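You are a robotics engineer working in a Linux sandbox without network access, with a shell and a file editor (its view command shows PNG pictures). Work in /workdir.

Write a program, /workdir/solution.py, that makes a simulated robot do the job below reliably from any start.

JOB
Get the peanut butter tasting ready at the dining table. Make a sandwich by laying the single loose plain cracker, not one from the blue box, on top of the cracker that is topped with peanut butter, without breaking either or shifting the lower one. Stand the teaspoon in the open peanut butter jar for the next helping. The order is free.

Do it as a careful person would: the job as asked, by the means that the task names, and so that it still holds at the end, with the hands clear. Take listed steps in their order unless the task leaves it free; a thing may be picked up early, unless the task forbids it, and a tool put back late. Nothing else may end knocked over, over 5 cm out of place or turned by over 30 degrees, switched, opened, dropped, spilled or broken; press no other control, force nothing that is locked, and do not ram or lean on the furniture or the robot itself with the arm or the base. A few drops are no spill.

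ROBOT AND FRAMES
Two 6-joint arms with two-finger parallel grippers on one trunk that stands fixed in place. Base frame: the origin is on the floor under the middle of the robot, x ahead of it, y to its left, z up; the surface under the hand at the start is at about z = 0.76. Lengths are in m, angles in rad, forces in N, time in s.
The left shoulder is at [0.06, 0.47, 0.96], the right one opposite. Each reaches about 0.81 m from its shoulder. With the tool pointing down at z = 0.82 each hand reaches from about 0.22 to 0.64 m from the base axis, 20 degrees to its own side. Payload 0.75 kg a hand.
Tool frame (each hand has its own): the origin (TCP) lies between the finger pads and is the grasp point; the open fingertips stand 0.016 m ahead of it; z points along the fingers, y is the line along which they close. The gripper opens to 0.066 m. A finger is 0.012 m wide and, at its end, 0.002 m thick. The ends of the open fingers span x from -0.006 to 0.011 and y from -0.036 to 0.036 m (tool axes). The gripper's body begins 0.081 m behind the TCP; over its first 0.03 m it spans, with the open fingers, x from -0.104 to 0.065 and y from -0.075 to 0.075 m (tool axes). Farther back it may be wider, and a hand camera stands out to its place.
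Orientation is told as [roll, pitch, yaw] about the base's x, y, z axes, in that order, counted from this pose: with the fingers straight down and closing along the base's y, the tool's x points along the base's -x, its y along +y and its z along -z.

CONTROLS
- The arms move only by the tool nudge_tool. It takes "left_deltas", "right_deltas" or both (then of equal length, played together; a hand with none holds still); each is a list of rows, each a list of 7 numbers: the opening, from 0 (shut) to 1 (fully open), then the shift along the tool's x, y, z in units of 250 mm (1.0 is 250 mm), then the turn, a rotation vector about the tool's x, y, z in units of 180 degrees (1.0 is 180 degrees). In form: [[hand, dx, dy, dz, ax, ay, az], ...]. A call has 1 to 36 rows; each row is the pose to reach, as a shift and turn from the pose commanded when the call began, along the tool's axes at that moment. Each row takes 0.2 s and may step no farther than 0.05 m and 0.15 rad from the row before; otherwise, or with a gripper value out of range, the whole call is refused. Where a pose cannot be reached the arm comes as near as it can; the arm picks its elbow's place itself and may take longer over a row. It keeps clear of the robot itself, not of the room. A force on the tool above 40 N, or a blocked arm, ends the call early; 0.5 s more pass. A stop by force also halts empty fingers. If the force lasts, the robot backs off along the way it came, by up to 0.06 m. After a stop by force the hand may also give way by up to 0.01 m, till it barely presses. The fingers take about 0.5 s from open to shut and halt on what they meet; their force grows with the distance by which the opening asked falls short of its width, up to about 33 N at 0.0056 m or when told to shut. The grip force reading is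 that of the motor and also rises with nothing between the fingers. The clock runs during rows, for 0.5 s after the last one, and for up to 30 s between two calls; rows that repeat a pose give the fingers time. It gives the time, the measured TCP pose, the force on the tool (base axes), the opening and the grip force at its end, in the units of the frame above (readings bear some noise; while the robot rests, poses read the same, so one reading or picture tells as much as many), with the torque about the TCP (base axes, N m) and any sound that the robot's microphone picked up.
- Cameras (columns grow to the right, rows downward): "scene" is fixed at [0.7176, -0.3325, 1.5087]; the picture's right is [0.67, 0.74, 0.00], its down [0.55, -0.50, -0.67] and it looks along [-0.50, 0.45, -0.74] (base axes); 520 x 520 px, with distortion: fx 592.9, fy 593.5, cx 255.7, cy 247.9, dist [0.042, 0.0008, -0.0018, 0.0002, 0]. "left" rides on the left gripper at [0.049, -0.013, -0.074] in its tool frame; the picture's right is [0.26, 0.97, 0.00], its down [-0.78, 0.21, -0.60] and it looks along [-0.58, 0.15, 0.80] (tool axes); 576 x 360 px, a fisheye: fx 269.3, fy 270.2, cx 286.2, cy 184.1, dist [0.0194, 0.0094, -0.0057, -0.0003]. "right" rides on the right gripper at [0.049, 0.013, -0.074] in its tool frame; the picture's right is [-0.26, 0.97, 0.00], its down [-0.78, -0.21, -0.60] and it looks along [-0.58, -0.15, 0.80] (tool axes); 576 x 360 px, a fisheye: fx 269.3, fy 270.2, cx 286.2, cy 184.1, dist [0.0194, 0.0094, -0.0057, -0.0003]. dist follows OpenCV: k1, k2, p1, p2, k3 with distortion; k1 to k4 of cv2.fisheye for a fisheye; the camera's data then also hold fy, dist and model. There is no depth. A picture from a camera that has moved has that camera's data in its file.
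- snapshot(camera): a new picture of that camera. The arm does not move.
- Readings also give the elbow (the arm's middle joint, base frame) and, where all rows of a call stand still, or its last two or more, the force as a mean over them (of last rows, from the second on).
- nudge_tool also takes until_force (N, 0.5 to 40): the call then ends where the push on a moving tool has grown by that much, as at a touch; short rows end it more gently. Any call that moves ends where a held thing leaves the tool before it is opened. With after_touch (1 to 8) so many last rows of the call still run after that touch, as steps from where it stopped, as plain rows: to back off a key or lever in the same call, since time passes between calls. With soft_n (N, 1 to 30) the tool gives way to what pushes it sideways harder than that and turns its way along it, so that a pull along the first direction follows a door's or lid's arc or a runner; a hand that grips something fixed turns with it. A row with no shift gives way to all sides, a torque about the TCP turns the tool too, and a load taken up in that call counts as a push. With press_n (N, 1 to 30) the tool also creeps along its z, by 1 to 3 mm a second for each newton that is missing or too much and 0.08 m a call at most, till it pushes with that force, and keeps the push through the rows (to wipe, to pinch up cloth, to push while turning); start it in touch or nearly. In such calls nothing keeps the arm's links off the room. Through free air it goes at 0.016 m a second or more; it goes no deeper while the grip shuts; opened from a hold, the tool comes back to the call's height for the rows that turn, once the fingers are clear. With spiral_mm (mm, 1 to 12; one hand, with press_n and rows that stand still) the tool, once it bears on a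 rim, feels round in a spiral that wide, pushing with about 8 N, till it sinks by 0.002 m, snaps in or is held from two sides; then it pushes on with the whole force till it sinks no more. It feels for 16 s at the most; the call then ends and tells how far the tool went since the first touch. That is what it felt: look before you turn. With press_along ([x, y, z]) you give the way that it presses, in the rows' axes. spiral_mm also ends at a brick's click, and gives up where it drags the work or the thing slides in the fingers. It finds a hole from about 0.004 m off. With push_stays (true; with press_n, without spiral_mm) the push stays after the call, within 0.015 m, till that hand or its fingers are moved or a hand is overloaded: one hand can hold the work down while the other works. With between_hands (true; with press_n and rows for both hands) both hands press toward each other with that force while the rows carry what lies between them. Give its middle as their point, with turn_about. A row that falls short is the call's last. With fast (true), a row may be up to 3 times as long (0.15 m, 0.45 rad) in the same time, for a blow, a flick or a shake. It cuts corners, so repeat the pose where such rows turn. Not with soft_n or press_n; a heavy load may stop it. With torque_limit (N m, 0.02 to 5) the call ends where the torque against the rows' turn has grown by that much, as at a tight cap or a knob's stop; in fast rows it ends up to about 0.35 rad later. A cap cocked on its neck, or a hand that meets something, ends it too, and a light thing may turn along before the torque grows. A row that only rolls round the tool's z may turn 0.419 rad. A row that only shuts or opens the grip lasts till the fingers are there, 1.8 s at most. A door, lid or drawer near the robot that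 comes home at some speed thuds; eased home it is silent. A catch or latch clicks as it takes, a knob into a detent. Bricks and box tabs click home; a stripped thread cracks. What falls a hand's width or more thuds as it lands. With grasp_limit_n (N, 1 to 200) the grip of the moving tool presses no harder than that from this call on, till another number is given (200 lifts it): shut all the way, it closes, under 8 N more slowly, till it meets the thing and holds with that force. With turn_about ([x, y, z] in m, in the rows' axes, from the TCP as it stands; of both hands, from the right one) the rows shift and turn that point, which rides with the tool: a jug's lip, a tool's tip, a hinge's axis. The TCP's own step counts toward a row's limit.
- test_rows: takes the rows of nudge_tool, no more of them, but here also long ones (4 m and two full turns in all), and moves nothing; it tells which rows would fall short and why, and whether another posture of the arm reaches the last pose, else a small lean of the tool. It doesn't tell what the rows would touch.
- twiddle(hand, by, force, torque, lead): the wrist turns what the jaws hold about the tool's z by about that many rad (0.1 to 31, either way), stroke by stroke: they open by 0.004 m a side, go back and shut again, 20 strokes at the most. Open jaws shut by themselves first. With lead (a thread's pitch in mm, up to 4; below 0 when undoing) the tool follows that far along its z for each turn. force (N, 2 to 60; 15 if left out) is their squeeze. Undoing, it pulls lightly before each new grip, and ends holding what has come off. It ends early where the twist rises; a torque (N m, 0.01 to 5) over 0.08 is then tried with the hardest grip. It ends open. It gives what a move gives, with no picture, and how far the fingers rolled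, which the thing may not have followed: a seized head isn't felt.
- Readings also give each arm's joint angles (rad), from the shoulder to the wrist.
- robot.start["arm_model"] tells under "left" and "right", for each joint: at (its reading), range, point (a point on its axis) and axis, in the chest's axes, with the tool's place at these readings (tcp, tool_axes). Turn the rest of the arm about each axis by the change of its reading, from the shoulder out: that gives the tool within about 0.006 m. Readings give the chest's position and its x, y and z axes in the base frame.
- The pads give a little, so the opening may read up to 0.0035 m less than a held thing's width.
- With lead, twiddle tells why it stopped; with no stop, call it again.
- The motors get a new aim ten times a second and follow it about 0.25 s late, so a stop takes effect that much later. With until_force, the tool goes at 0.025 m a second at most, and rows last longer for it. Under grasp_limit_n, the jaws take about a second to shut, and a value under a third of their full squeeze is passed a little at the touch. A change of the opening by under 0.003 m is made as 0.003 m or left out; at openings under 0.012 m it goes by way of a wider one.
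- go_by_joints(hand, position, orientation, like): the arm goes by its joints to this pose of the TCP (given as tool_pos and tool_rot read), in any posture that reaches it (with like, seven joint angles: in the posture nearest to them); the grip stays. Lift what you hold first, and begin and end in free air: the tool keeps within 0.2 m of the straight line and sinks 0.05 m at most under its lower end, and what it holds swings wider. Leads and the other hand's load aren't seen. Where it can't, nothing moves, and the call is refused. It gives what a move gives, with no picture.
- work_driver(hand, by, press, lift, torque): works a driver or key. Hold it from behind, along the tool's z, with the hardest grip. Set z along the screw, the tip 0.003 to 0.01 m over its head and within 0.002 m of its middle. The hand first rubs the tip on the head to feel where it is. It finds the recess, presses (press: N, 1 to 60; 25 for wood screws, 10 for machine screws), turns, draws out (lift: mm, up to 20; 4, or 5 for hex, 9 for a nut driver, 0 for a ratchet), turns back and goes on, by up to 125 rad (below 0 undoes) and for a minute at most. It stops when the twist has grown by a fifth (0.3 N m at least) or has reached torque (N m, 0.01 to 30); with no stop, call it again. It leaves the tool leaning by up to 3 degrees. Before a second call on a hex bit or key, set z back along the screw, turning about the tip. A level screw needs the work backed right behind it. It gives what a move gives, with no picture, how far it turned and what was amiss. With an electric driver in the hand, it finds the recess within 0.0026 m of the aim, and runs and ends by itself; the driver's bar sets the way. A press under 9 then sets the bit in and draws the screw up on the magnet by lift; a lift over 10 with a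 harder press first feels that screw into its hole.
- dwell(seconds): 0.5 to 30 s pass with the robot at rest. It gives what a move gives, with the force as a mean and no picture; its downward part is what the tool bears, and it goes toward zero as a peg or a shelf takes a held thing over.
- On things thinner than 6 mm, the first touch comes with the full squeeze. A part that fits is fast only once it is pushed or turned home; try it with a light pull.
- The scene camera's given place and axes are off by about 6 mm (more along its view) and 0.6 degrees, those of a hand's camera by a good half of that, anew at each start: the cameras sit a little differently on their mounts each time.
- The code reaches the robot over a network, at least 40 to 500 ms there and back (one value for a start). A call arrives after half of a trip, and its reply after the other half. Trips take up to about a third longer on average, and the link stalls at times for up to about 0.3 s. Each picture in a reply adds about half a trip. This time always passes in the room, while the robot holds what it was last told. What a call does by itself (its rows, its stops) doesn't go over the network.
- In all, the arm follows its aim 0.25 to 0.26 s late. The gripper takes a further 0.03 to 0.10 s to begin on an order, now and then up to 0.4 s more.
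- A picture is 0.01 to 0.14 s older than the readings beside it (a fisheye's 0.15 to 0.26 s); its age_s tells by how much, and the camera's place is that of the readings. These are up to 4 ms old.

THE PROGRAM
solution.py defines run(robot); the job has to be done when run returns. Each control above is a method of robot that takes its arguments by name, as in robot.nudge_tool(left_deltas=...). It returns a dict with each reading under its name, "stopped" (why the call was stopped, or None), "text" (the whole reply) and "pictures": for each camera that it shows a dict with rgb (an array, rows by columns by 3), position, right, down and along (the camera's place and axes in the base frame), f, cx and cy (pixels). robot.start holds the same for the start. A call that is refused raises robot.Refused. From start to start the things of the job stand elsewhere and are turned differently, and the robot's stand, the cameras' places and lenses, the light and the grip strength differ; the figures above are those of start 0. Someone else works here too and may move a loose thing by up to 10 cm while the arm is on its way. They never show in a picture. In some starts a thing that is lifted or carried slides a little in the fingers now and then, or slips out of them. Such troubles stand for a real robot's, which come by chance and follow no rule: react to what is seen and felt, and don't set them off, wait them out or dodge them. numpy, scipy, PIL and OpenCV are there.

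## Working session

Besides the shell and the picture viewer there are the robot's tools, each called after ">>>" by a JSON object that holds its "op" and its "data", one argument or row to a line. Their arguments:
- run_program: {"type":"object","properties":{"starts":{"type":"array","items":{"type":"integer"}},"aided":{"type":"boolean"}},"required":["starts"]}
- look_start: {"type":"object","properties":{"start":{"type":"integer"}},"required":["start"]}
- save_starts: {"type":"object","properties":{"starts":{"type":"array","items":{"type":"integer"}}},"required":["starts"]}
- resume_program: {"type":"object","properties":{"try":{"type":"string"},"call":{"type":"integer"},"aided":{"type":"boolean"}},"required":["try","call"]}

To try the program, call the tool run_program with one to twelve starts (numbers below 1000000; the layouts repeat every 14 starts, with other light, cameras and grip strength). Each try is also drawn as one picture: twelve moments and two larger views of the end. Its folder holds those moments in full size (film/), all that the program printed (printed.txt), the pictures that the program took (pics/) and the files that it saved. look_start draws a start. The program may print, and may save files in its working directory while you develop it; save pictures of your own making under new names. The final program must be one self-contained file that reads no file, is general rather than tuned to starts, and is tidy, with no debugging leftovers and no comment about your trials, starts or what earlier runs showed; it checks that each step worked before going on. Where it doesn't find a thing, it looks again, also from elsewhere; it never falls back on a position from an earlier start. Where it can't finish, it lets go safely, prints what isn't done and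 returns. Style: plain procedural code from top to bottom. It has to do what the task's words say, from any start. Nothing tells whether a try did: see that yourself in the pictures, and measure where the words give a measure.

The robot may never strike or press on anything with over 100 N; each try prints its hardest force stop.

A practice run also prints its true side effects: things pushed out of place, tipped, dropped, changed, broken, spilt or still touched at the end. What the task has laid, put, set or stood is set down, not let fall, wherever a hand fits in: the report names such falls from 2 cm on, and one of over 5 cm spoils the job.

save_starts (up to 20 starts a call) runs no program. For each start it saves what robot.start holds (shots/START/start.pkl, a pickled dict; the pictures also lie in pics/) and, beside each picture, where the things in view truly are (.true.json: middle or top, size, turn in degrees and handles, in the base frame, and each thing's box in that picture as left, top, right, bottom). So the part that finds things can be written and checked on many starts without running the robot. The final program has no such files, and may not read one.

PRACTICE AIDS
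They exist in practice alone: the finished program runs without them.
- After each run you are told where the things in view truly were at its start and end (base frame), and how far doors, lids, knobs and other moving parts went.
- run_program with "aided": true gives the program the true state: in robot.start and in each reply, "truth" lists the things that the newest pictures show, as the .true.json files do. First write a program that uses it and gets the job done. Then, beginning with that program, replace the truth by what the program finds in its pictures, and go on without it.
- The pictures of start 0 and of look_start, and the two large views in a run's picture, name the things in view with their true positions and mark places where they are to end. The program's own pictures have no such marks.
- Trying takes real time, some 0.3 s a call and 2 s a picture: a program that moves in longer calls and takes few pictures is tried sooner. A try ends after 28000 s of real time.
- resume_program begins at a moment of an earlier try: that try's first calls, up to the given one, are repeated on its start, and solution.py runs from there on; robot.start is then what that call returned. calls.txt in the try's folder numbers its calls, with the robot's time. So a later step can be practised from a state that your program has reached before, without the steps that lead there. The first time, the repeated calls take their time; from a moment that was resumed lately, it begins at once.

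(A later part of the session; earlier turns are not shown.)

View /workdir/pics/scenes0.png

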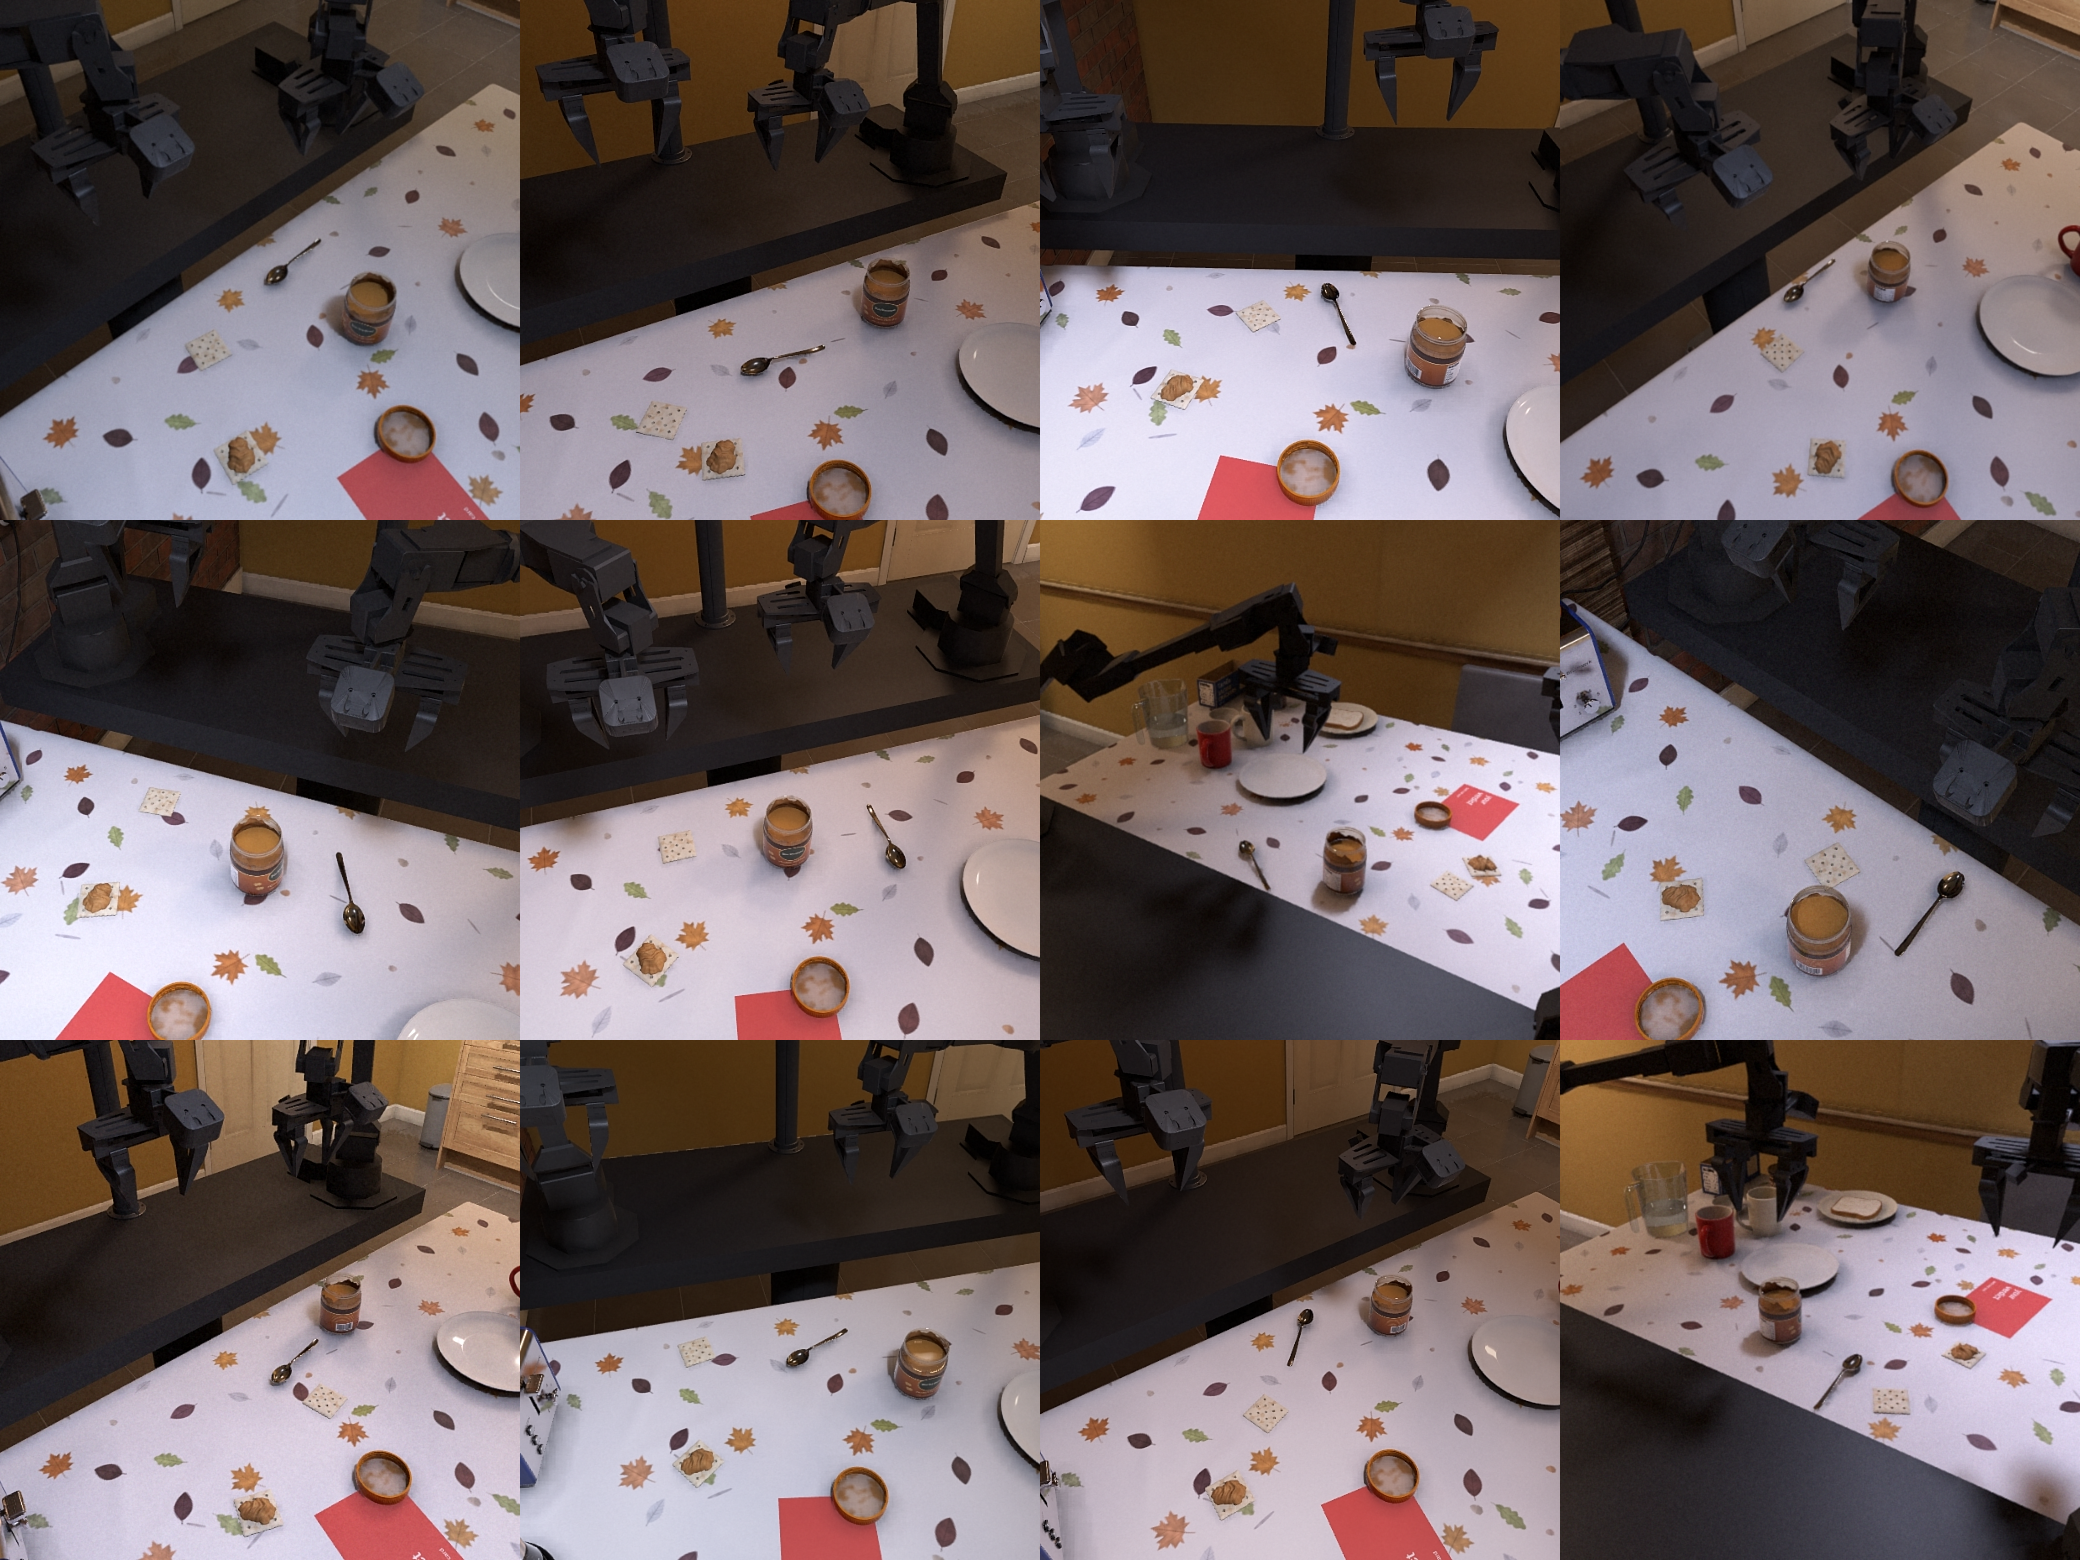

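```bash
cd /workdir; python3 -c "
from PIL import Image
W=Image.new('RGB',(576*4,360*4))
for i in range(8):
    for j,c in enumerate(['left','right']):
        k=i*2+j
        W.paste(Image.open(f'shots/{i}/pics/000_{c}.png'),((k%4)*576,(k//4)*360))
W.save(f'pics/hands0.png')
im=Image.open('shots/7/pics/000_scene.png').crop((80,280,440,500)).resize((1440,880),Image.LANCZOS); im.save('pics/z7.png')
"
```

```text
(no output)
```

View /workdir/pics/hands0.png

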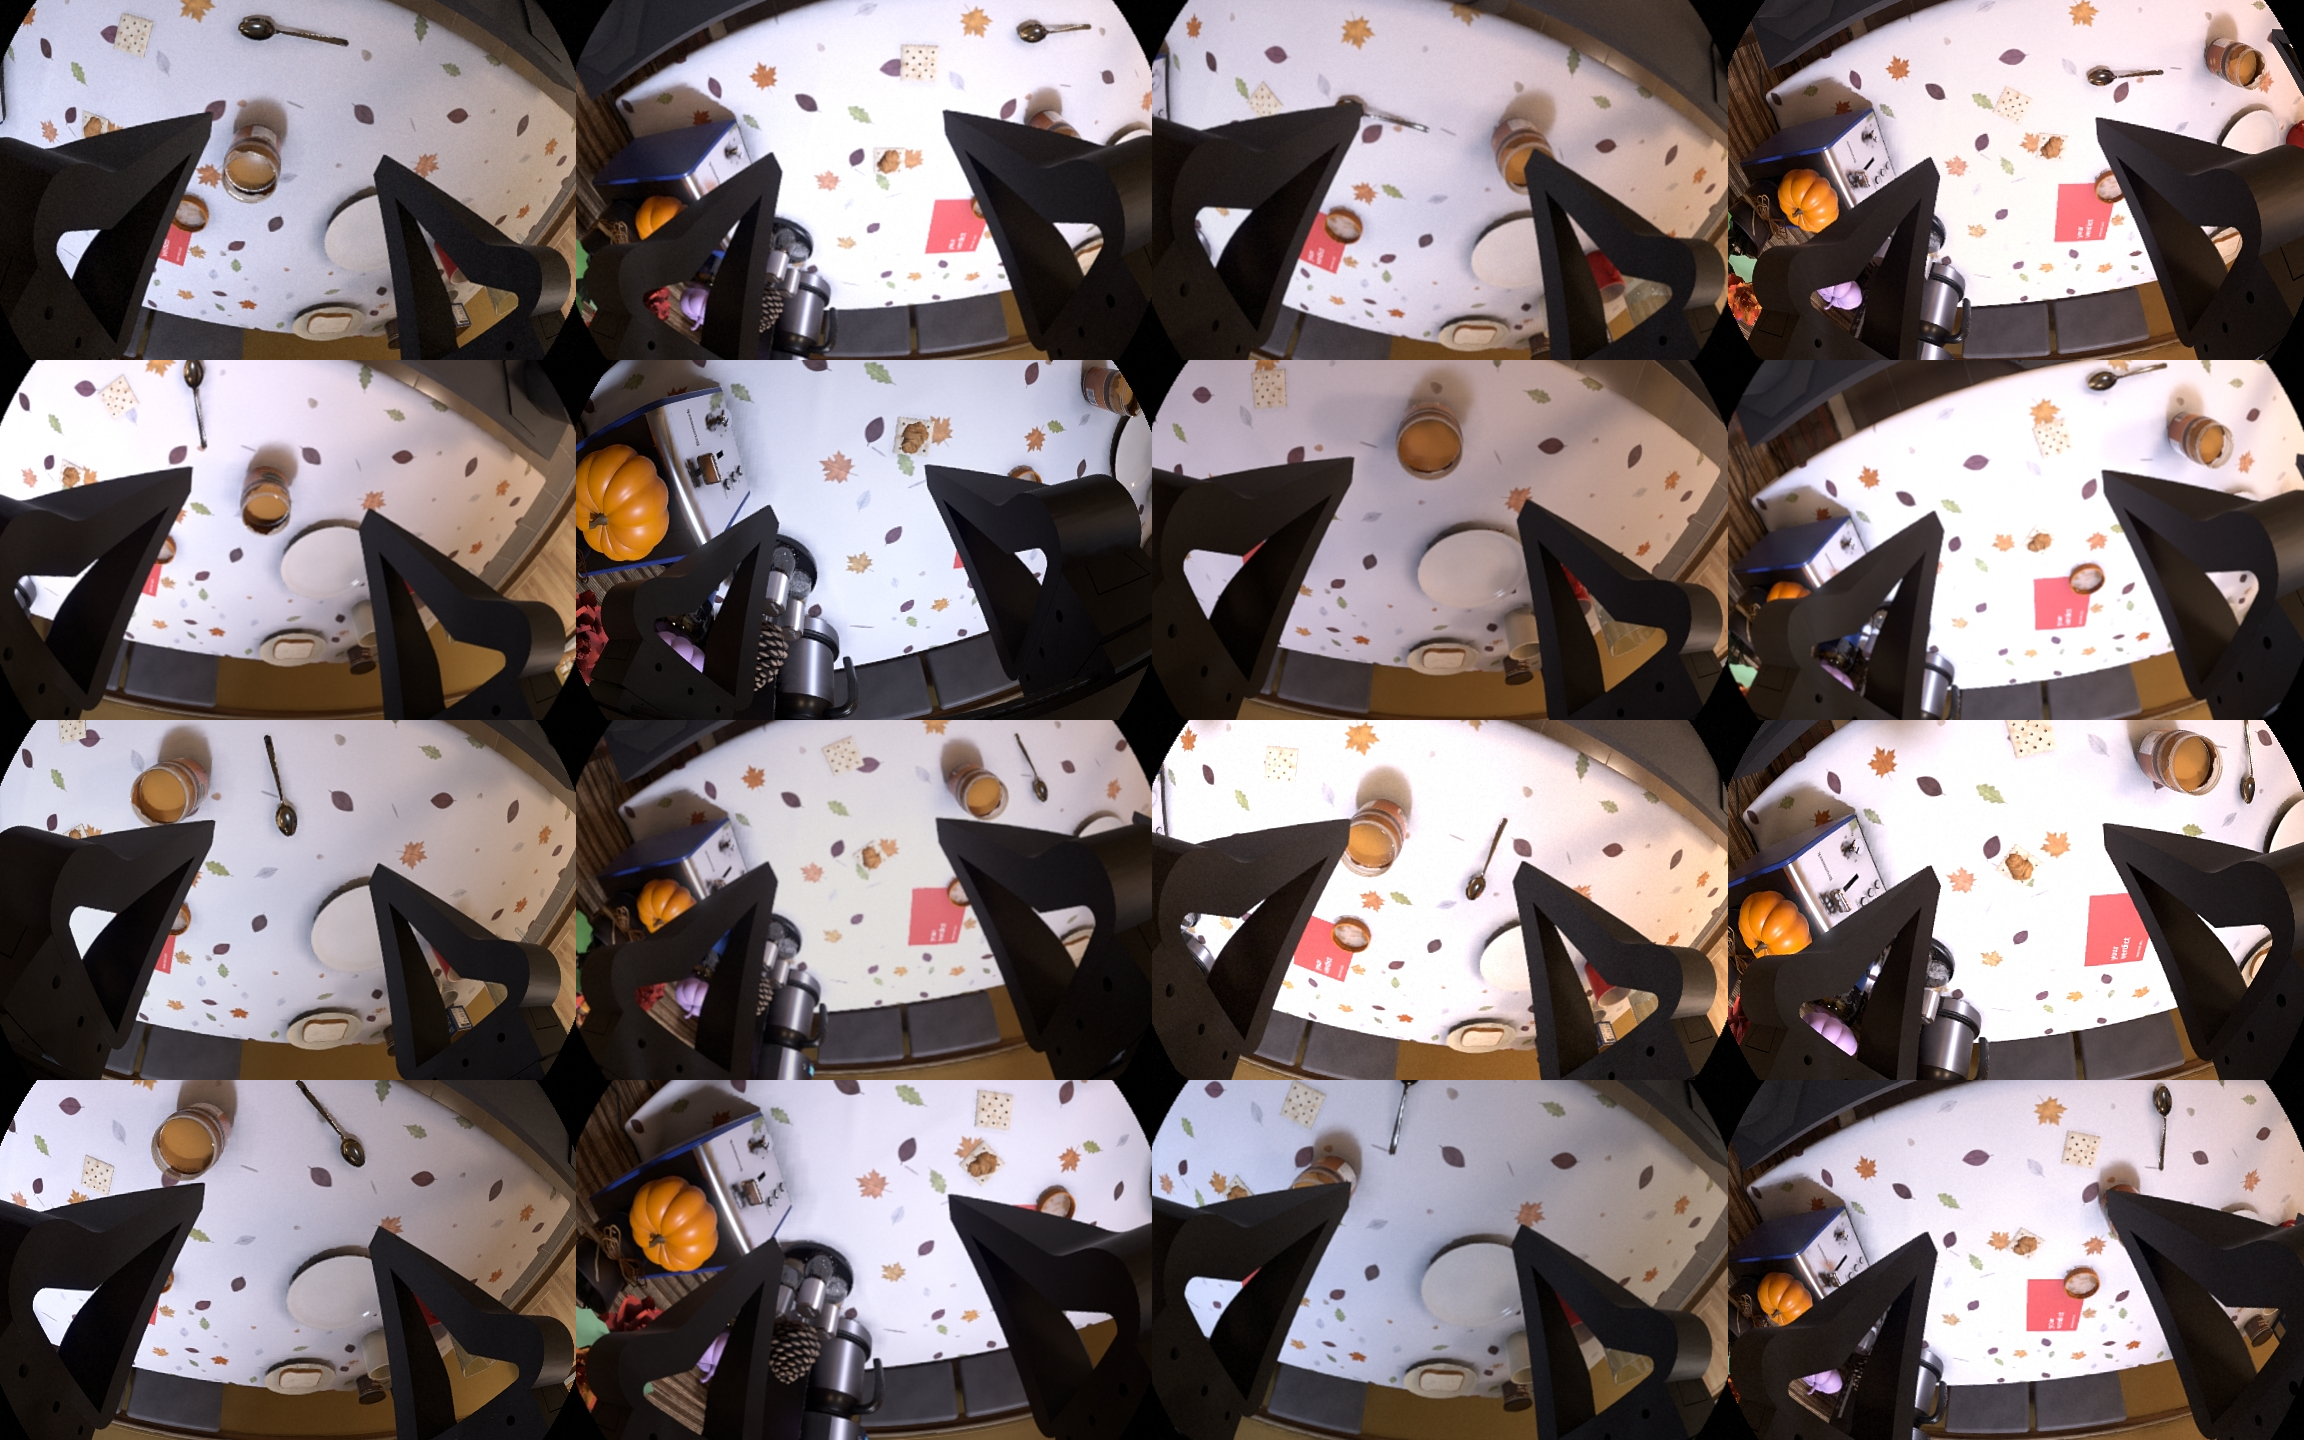

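View /workdir/pics/z7.png

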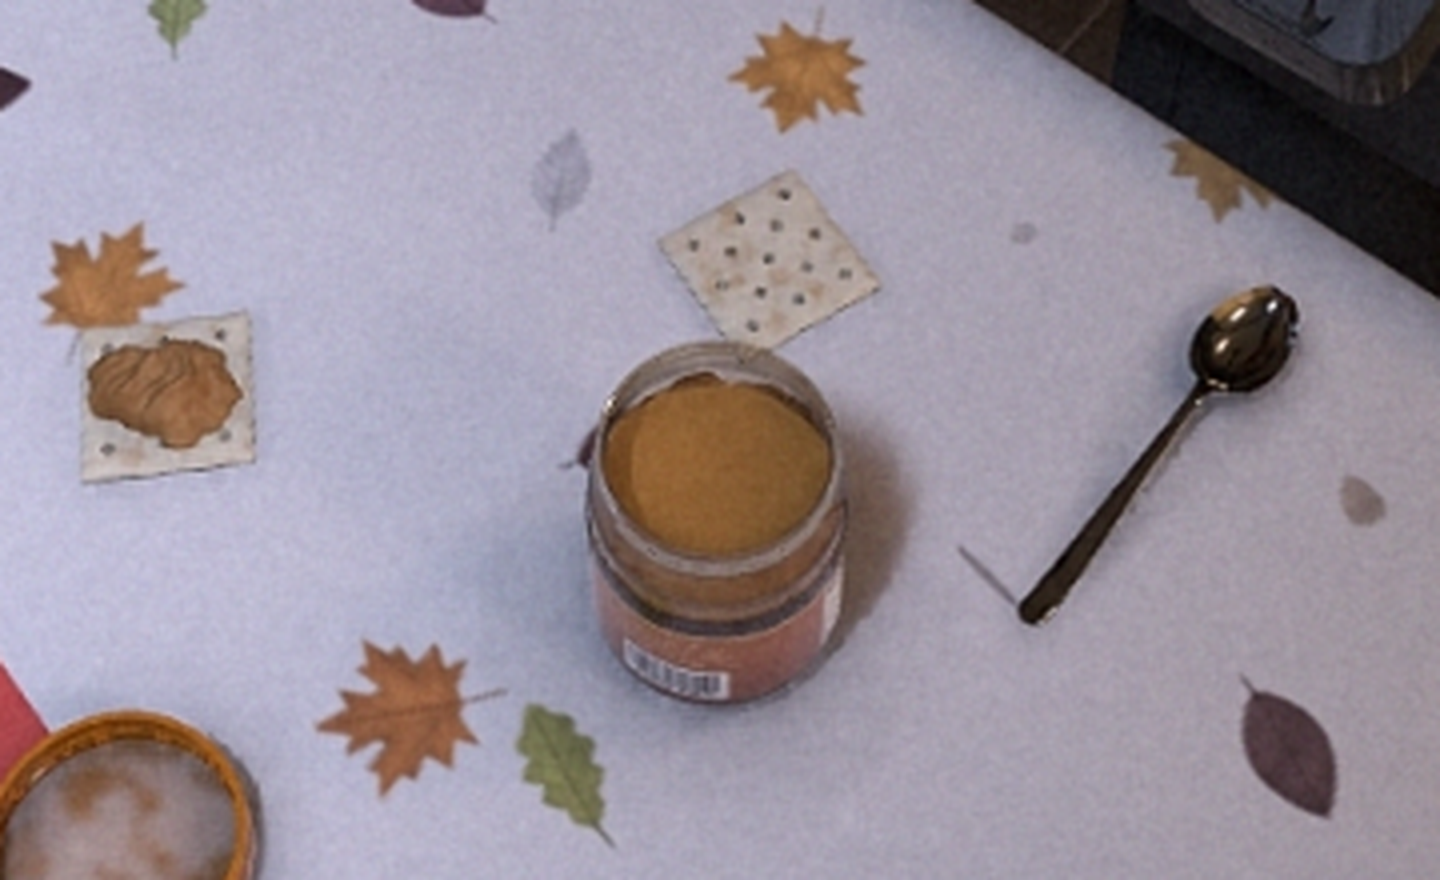

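```bash
mkdir -p /workdir/dev && cd /workdir/dev && cat > base.py <<'E'
import pickle, time, os
import numpy as np, cv2
from scipy.spatial.transform import Rotation as Rot
np.set_printoptions(precision=4, suppress=True, linewidth=160)
DOWN = np.diag([-1.0, 1.0, -1.0])
def rpy2R(r): return Rot.from_euler('xyz', r).as_matrix() @ DOWN
def R2rpy(R): return Rot.from_matrix(R @ DOWN).as_euler('xyz')
class S: pass
LOG=[]
def init(robot):
    S.robot=robot; S.last=robot.start; S.cmd={}; S.open={}
    for h in ('left','right'):
        S.cmd[h]=meas(h); S.open[h]=min(1.0,S.last[h+'_opening']/0.066)
    LOG.append(('start',robot.start))
def meas(h): return np.array(S.last[h+'_tool_pos']), rpy2R(S.last[h+'_tool_rot'])
def truth(name):
    for tag,r in LOG[::-1]:
        t=r.get('truth')
        if not t: continue
        if isinstance(t,dict): t=t.get('things',t)
        for x in t:
            if x['name']==name: return x
def show(h,tag=''):
    r=S.last; p,R=meas(h)
    print(f"{tag:10s} t={r['clock']:.1f} p={p} d={(p-S.cmd[h][0])*1000} dr={np.degrees(Rot.from_matrix(R@S.cmd[h][1].T).as_rotvec())} F={r[h+'_contact_force']} o={r[h+'_opening']} g={r[h+'_grip_force']} stop={r['stopped']} pics={list(r.get('pictures',{}))}")
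def move(h,p,R,o=None,step=0.03,astep=0.12,hold=0,tag='',**kw):
    p=np.array(p,float)
    if o is None: o=S.open[h]
    p0,R0=S.cmd[h]
    d=R0.T@(p-p0); w=Rot.from_matrix(R0.T@R).as_rotvec()
    n=max(1,int(np.ceil(max(np.linalg.norm(d)/step,np.linalg.norm(w)/astep))))
    n=min(n,36-hold)
    rows=[[o,*(d*k/n/0.25),*(w*k/n/np.pi)] for k in range(1,n+1)]
    rows+= [rows[-1]]*hold
    rows=[[float(x) for x in r] for r in rows]
    S.last=S.robot.nudge_tool(**{h+'_deltas':rows},**kw)
    S.cmd[h]=(p,R); S.open[h]=o
    LOG.append((tag,S.last)); show(h,tag)
    if S.last['stopped']: S.cmd[h]=meas(h)
    return S.last
def snap(c,tag=''):
    r=S.robot.snapshot(camera=c); LOG.append((tag,r)); return r
def save():
    pickle.dump(LOG,open('log.pkl','wb'))
E
cat > e1.py <<'E'
def run(robot):
    init(robot)
    print(os.getcwd(), os.path.exists('/workdir/dev'))
    print(robot.start['truth'])
    c=truth('plain cracker'); P=np.array(c['centre']); yaw=np.radians((c['yaw']+45)%90-45)
    R=rpy2R([0,0,yaw]); h='right'
    try:
        move('left',S.cmd['left'][0]+[0,0.15,0],S.cmd['left'][1])
        for z in (0.95,0.88,0.84,0.81):
            r=move(h,[P[0],P[1],z],R,tag=f'z{z}')
            snap('right',f'z{z}')
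        print(r['text']); print(r.keys())
        print(snap('scene','sc')['text'])
        for d in ([0.002,0,0],[0.004,0,0],[0.006,0,0],[0.008,0,0],[0.004,0,0],[0,0,0],[0,0.002,0],[0,0.004,0],[0,0.008,0],[0,0,0],[0,0,0.002],[0,0,0.004],[0,0,0.008],[0,0,0.012],[0,0,0.006],[0,0,0]):
            move(h,np.array([P[0],P[1],0.81])+d,R,tag=str(d))
    finally: save()
E
cat base.py e1.py > ../solution.py
```

```text
(no output)
```

>>> {"op": "run_program", "data": {
  "starts": [0],
  "aided": true
}}

```text
start 0: the program ran to its end; ended at 20 s after 26 calls; force stops 0; side effects: none; picture: runs/002_start0/film.png
truly, at the start (base frame, m): plain cracker middle [0.316, -0.064, 0.762], turned -11.0 degrees; topped cracker middle [0.471, -0.136, 0.762], turned 169.0 degrees; teaspoon middle [0.282, 0.154, 0.767], turned -85.0 degrees; peanut butter jar middle [0.448, 0.139, 0.808], turned 26.0 degrees; mini pumpkin middle [0.39, -0.428, 0.957], turned -160.0 degrees; peanut butter dollop middle [0.47, -0.136, 0.769]; browning dial middle [0.37, -0.357, 0.809], turned to 100.0 degrees (shut 0.0, open 250.0); frozen button middle [0.443, -0.374, 0.837], slid to -0.0 (shut 0.0, open 0.002); reheat button middle [0.443, -0.374, 0.813], slid to -0.0 (shut 0.0, open 0.002); jar lid middle [0.599, 0.044, 0.77], turned 180.0 degrees; cancel button middle [0.443, -0.374, 0.789], slid to -0.0 (shut 0.0, open 0.002); toaster lever middle [0.392, -0.478, 0.865], slid to -0.0 (shut 0.0, open 0.06); silk flower bunch middle [0.374, -0.555, 1.049], turned 180.0 degrees; snack plate middle [0.565, 0.385, 0.77], turned 180.0 degrees
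truly, at the end (base frame, m): plain cracker middle [0.316, -0.064, 0.762], turned -11.0 degrees; topped cracker middle [0.471, -0.136, 0.762], turned 169.0 degrees; teaspoon middle [0.282, 0.154, 0.767], turned -85.0 degrees; peanut butter jar middle [0.448, 0.139, 0.808], turned 26.0 degrees; peanut butter dollop middle [0.47, -0.136, 0.769]; browning dial middle [0.37, -0.357, 0.809], turned to 100.0 degrees (shut 0.0, open 250.0); jar lid middle [0.599, 0.044, 0.77], turned 180.0 degrees; reheat button middle [0.443, -0.374, 0.813], slid to -0.0 (shut 0.0, open 0.002); cancel button middle [0.443, -0.374, 0.789], slid to -0.0 (shut 0.0, open 0.002); frozen button middle [0.443, -0.374, 0.837], slid to -0.0 (shut 0.0, open 0.002); tasting card middle [0.67, -0.018, 0.76], its own corners [[0.766, 0.028, 0.76], [0.597, 0.06, 0.76], [0.574, -0.064, 0.76], [0.743, -0.096, 0.76]], 100% lying open; snack plate middle [0.565, 0.385, 0.77], turned 180.0 degrees; mini pumpkin middle [0.39, -0.428, 0.957], turned -160.0 degrees; toaster lever middle [0.392, -0.478, 0.865], slid to -0.0 (shut 0.0, open 0.06); pepper shaker middle [0.603, -0.382, 0.826], turned 180.0 degrees; mug middle [0.54, 0.565, 0.807], turned -160.0 degrees
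truly, parts that move: browning dial turns from 0 (shut) to 250 (open) degrees: 100 at the start, 100 to 100 on the way, 100 at the end; frozen button slides from 0 (shut) to 2 (open) mm: -0 at the start, -0 to -0 on the way, -0 at the end; reheat button slides from 0 (shut) to 2 (open) mm: -0 at the start, -0 to -0 on the way, -0 at the end; cancel button slides from 0 (shut) to 2 (open) mm: -0 at the start, -0 to -0 on the way, -0 at the end; toaster lever slides from 0 (shut) to 60 (open) mm: -0 at the start, -0 to -0 on the way, -0 at the end
t_elbow', "right joints allow a turn about the tool's z of", 'chest position', 'chest axes', 'truth', 'pictures'])
taken
[0.002, 0, 0] t=7.8 p=[ 0.3188 -0.06    0.8166] d=[0.8 4.  6.6] dr=[ 0.7446 -0.3762  0.2873] F=[-0.3, 1.7, 5.9] o=0.0659 g=0.1 stop=None pics=[]
[0.004, 0, 0] t=8.7 p=[ 0.3194 -0.0607  0.8155] d=[-0.6  3.3  5.5] dr=[ 0.5755 -0.3444  0.1724] F=[-3.8, -4.0, 3.6] o=0.0659 g=0.1 stop=None pics=[]
[0.006, 0, 0] t=9.4 p=[ 0.3211 -0.0618  0.8147] d=[-0.9  2.2  4.7] dr=[ 0.5755 -0.3444  0.1724] F=[-5.6, -7.1, 2.6] o=0.0659 g=0.0 stop=None pics=[]
[0.008, 0, 0] t=10.2 p=[ 0.3219 -0.0626  0.8137] d=[-2.1  1.4  3.7] dr=[ 0.4846 -0.2102  0.1716] F=[-8.3, -11.9, 2.7] o=0.0659 g=0.0 stop=None pics=[]
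[0.004, 0, 0] t=11.0 p=[ 0.3217 -0.0624  0.8135] d=[1.7 1.6 3.5] dr=[ 0.4846 -0.2102  0.1716] F=[3.7, 5.0, 2.3] o=0.0659 g=0.0 stop=None pics=[]
[0, 0, 0]  t=11.8 p=[ 0.3179 -0.0633  0.8112] d=[1.9 0.7 1.2] dr=[ 0.1125 -0.0216  0.2284] F=[3.8, 6.6, 1.9] o=0.0659 g=0.1 stop=None pics=[]
[0, 0.002, 0] t=12.7 p=[ 0.3178 -0.0634  0.8112] d=[ 1.8 -1.4  1.2] dr=[ 0.1125 -0.0216  0.2284] F=[-2.6, -7.9, 0.1] o=0.0659 g=0.0 stop=None pics=[]
[0, 0.004, 0] t=13.4 p=[ 0.3177 -0.0607  0.8133] d=[ 1.7 -0.7  3.3] dr=[ 0.3722 -0.1883  0.2288] F=[-6.6, -12.8, 1.7] o=0.0659 g=0.1 stop=None pics=[]
[0, 0.008, 0] t=14.2 p=[ 0.318  -0.0564  0.814 ] d=[ 2.  -0.4  4. ] dr=[ 0.4847 -0.2099  0.2289] F=[-7.4, -12.8, 1.1] o=0.0659 g=0.0 stop=None pics=[]
[0, 0, 0]  t=15.1 p=[ 0.316  -0.061   0.8088] d=[ 0.   3.  -1.2] dr=[-0.0908  0.1342  0.1712] F=[3.9, 8.0, 1.8] o=0.0659 g=0.1 stop=None pics=[]
[0, 0, 0.002] t=15.9 p=[ 0.3159 -0.0618  0.8082] d=[-0.1  2.2 -3.8] dr=[-0.1471  0.1451  0.1713] F=[5.5, 8.2, -2.3] o=0.0659 g=0.1 stop=None pics=[]
[0, 0, 0.004] t=16.7 p=[ 0.3157 -0.0622  0.808 ] d=[-0.3  1.8 -6. ] dr=[-0.147   0.1451  0.114 ] F=[4.6, 10.2, -3.4] o=0.0659 g=0.1 stop=None pics=[]
[0, 0, 0.008] t=17.5 p=[ 0.3151 -0.0632  0.8078] d=[ -0.9   0.8 -10.2] dr=[-0.5648  0.4003  0.23  ] F=[6.2, 11.1, -5.3] o=0.0659 g=0.0 stop=None pics=[]
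[0, 0, 0.012] t=18.3 p=[ 0.3142 -0.0649  0.8079] d=[ -1.8  -0.9 -14.1] dr=[-0.937   0.5886  0.232 ] F=[8.6, 13.3, -7.0] o=0.0659 g=0.0 stop=None pics=[]
[0, 0, 0.006] t=19.1 p=[ 0.3139 -0.0658  0.8068] d=[-2.1 -1.8 -9.2] dr=[-0.937   0.5886  0.232 ] F=[8.3, 14.5, -3.9] o=0.0659 g=0.1 stop=None pics=[]
[0, 0, 0]  t=19.9 p=[ 0.3147 -0.0644  0.8064] d=[-1.3 -0.4 -3.6] dr=[-0.3506  0.3008  0.2292] F=[6.3, 9.8, -2.0] o=0.0659 g=0.0 stop=None pics=[]
```

```bash
cd /workdir/runs/002_start0; ls . pics film; cut -c1-400 printed.txt | head -40; cat calls.txt | head -5 | cut -c1-300
```

```text
.:
calls.txt
film
film.png
log.pkl
pics
printed.txt
solution.py

film:
00_0s.png
01_0s.png
02_6s.png
03_6s.png
04_7s.png
05_7s.png
06_13s.png
07_13s.png
08_18s.png
09_18s.png
10_20s.png
11_20s.png

pics:
000_left.json
000_left.png
000_right.json
000_right.png
000_scene.json
000_scene.png
003_right.json
003_right.png
005_right.json
005_right.png
008_right.json
008_right.png
010_right.json
010_right.png
011_scene.json
011_scene.png
/workdir/runs/002_start0 True
[{'name': 'plain cracker', 'centre': [0.316, -0.064, 0.762], 'size': [0.053, 0.053, 0.004], 'yaw': -11.0, 'tilt': 0, 'foot_top_z': [0.76, 0.764]}, {'name': 'topped cracker', 'centre': [0.471, -0.136, 0.762], 'size': [0.053, 0.053, 0.004], 'yaw': 169.0, 'tilt': 0, 'foot_top_z': [0.76, 0.764]}, {'name': 'teaspoon', 'centre': [0.282, 0.154, 0.767], 'size': [0.14, 0.029, 0.014], 'yaw': -85.0, 'tilt': 
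           t=1.6 p=[0.3212 0.3021 1.0413] d=[ 1.6 -0.6 -0.7] dr=[ 0.173   0.5726 -0.0024] F=[12.2, -7.0, 6.0] o=0.0659 g=0.0 stop=None pics=[]
z0.95      t=3.2 p=[ 0.3159 -0.0671  0.9539] d=[-0.1 -3.1  3.9] dr=[-0.0912  0.1339  0.515 ] F=[-8.9, -12.9, -2.4] o=0.0659 g=0.2 stop=None pics=[]
z0.88      t=4.5 p=[ 0.3177 -0.0626  0.8873] d=[1.7 1.4 7.3] dr=[ 0.7442 -0.3769  0.1727] F=[1.4, 1.5, 4.7] o=0.0659 g=0.1 stop=None pics=[]
z0.84      t=5.7 p=[ 0.3177 -0.0612  0.8462] d=[1.7 2.8 6.2] dr=[ 0.7446 -0.3762  0.2873] F=[1.3, 3.3, 5.1] o=0.0659 g=0.0 stop=None pics=[]
z0.81      t=6.7 p=[ 0.3185 -0.0598  0.8185] d=[2.5 4.2 8.5] dr=[ 0.7446 -0.3762  0.2873] F=[0.5, 1.8, 5.7] o=0.0659 g=0.1 stop=None pics=[]
clock: 6.7
left_tool_pos: [0.3209, 0.3041, 1.0409]
left_tool_rot: [0.012, 0.021, 0.0]
left_contact_force: [8.0, -6.6, 3.1]
left_ft_torque: [0.2, 0.19, 0.01]
left_opening: 0.0659
left_grip_force: 0.0
left_joint angles: [0.567, -0.147, 0.0, 1.801, 0.002, 1.511, 0.565]
left_elbow: [0.073, 0.4621, 1.265]
right_tool_pos: [0.3185, -0.0598, 0.8185]
right_tool_rot: [0.014, -0.004, -0.187]
right_contact_force: [0.5, 1.8, 5.7]
right_ft_torque: [-0.25, 0.24, -0.03]
right_opening: 0.0659
right_grip_force: 0.1
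right_joint angles: [1.007, 0.621, 0.0, 1.478, 0.002, 1.028, 1.192]
right_elbow: [0.1789, -0.281, 1.1689]
right joints allow a turn about the tool's z of: [1.745, -4.189]
chest position: [0.0001, -0.0001, 0.9602]
chest axes: [[1.0, 0.0, 0.0], [0.0, 1.0, 0.0], [0.0, 0.0, 1.0]]
dict_keys(['stopped', 'text', 'clock', 'left_tool_pos', 'left_tool_rot', 'left_contact_force', 'left_ft_torque', 'left_opening', 'left_grip_force', 'left_joint angles', 'left_elbow', 'right_tool_pos', 'right_tool_rot', 'right_contact_force', 'right_ft_torque', 'right_opening', 'right_grip_force', 'right_joint angles', 'right_elbow', "right joints allow a turn about the tool's z of", 'chest positio
taken
[0.002, 0, 0] t=7.8 p=[ 0.3188 -0.06    0.8166] d=[0.8 4.  6.6] dr=[ 0.7446 -0.3762  0.2873] F=[-0.3, 1.7, 5.9] o=0.0659 g=0.1 stop=None pics=[]
[0.004, 0, 0] t=8.7 p=[ 0.3194 -0.0607  0.8155] d=[-0.6  3.3  5.5] dr=[ 0.5755 -0.3444  0.1724] F=[-3.8, -4.0, 3.6] o=0.0659 g=0.1 stop=None pics=[]
[0.006, 0, 0] t=9.4 p=[ 0.3211 -0.0618  0.8147] d=[-0.9  2.2  4.7] dr=[ 0.5755 -0.3444  0.1724] F=[-5.6, -7.1, 2.6] o=0.0659 g=0.0 stop=None pics=[]
[0.008, 0, 0] t=10.2 p=[ 0.3219 -0.0626  0.8137] d=[-2.1  1.4  3.7] dr=[ 0.4846 -0.2102  0.1716] F=[-8.3, -11.9, 2.7] o=0.0659 g=0.0 stop=None pics=[]
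[0.004, 0, 0] t=11.0 p=[ 0.3217 -0.0624  0.8135] d=[1.7 1.6 3.5] dr=[ 0.4846 -0.2102  0.1716] F=[3.7, 5.0, 2.3] o=0.0659 g=0.0 stop=None pics=[]
[0, 0, 0]  t=11.8 p=[ 0.3179 -0.0633  0.8112] d=[1.9 0.7 1.2] dr=[ 0.1125 -0.0216  0.2284] F=[3.8, 6.6, 1.9] o=0.0659 g=0.1 stop=None pics=[]
[0, 0.002, 0] t=12.7 p=[ 0.3178 -0.0634  0.8112] d=[ 1.8 -1.4  1.2] dr=[ 0.1125 -0.0216  0.2284] F=[-2.6, -7.9, 0.1] o=0.0659 g=0.0 stop=None pics=[]
[0, 0.004, 0] t=13.4 p=[ 0.3177 -0.0607  0.8133] d=[ 1.7 -0.7  3.3] dr=[ 0.3722 -0.1883  0.2288] F=[-6.6, -12.8, 1.7] o=0.0659 g=0.1 stop=None pics=[]
[0, 0.008, 0] t=14.2 p=[ 0.318  -0.0564  0.814 ] d=[ 2.  -0.4  4. ] dr=[ 0.4847 -0.2099  0.2289] F=[-7.4, -12.8, 1.1] o=0.0659 g=0.0 stop=None pics=[]
[0, 0, 0]  t=15.1 p=[ 0.316  -0.061   0.8088] d=[ 0.   3.  -1.2] dr=[-0.0908  0.1342  0.1712] F=[3.9, 8.0, 1.8] o=0.0659 g=0.1 stop=None pics=[]
[0, 0, 0.002] t=15.9 p=[ 0.3159 -0.0618  0.8082] d=[-0.1  2.2 -3.8] dr=[-0.1471  0.1451  0.1713] F=[5.5, 8.2, -2.3] o=0.0659 g=0.1 stop=None pics=[]
1 1.6 s nudge_tool
2 3.2 s nudge_tool
3 3.3 s snapshot
4 4.5 s nudge_tool
5 4.7 s snapshot
```

```bash
cd /workdir/runs/002_start0; python3 -c "
from PIL import Image
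W=Image.new('RGB',(576*2,360*2))
for k,n in enumerate(['003','005','008','010']):
    W.paste(Image.open(f'pics/{n}_right.png'),((k%2)*576,(k//2)*360))
W.resize((1728,1080),Image.LANCZOS).save('/workdir/pics/a.png')
"
```

```text
(no output)
```

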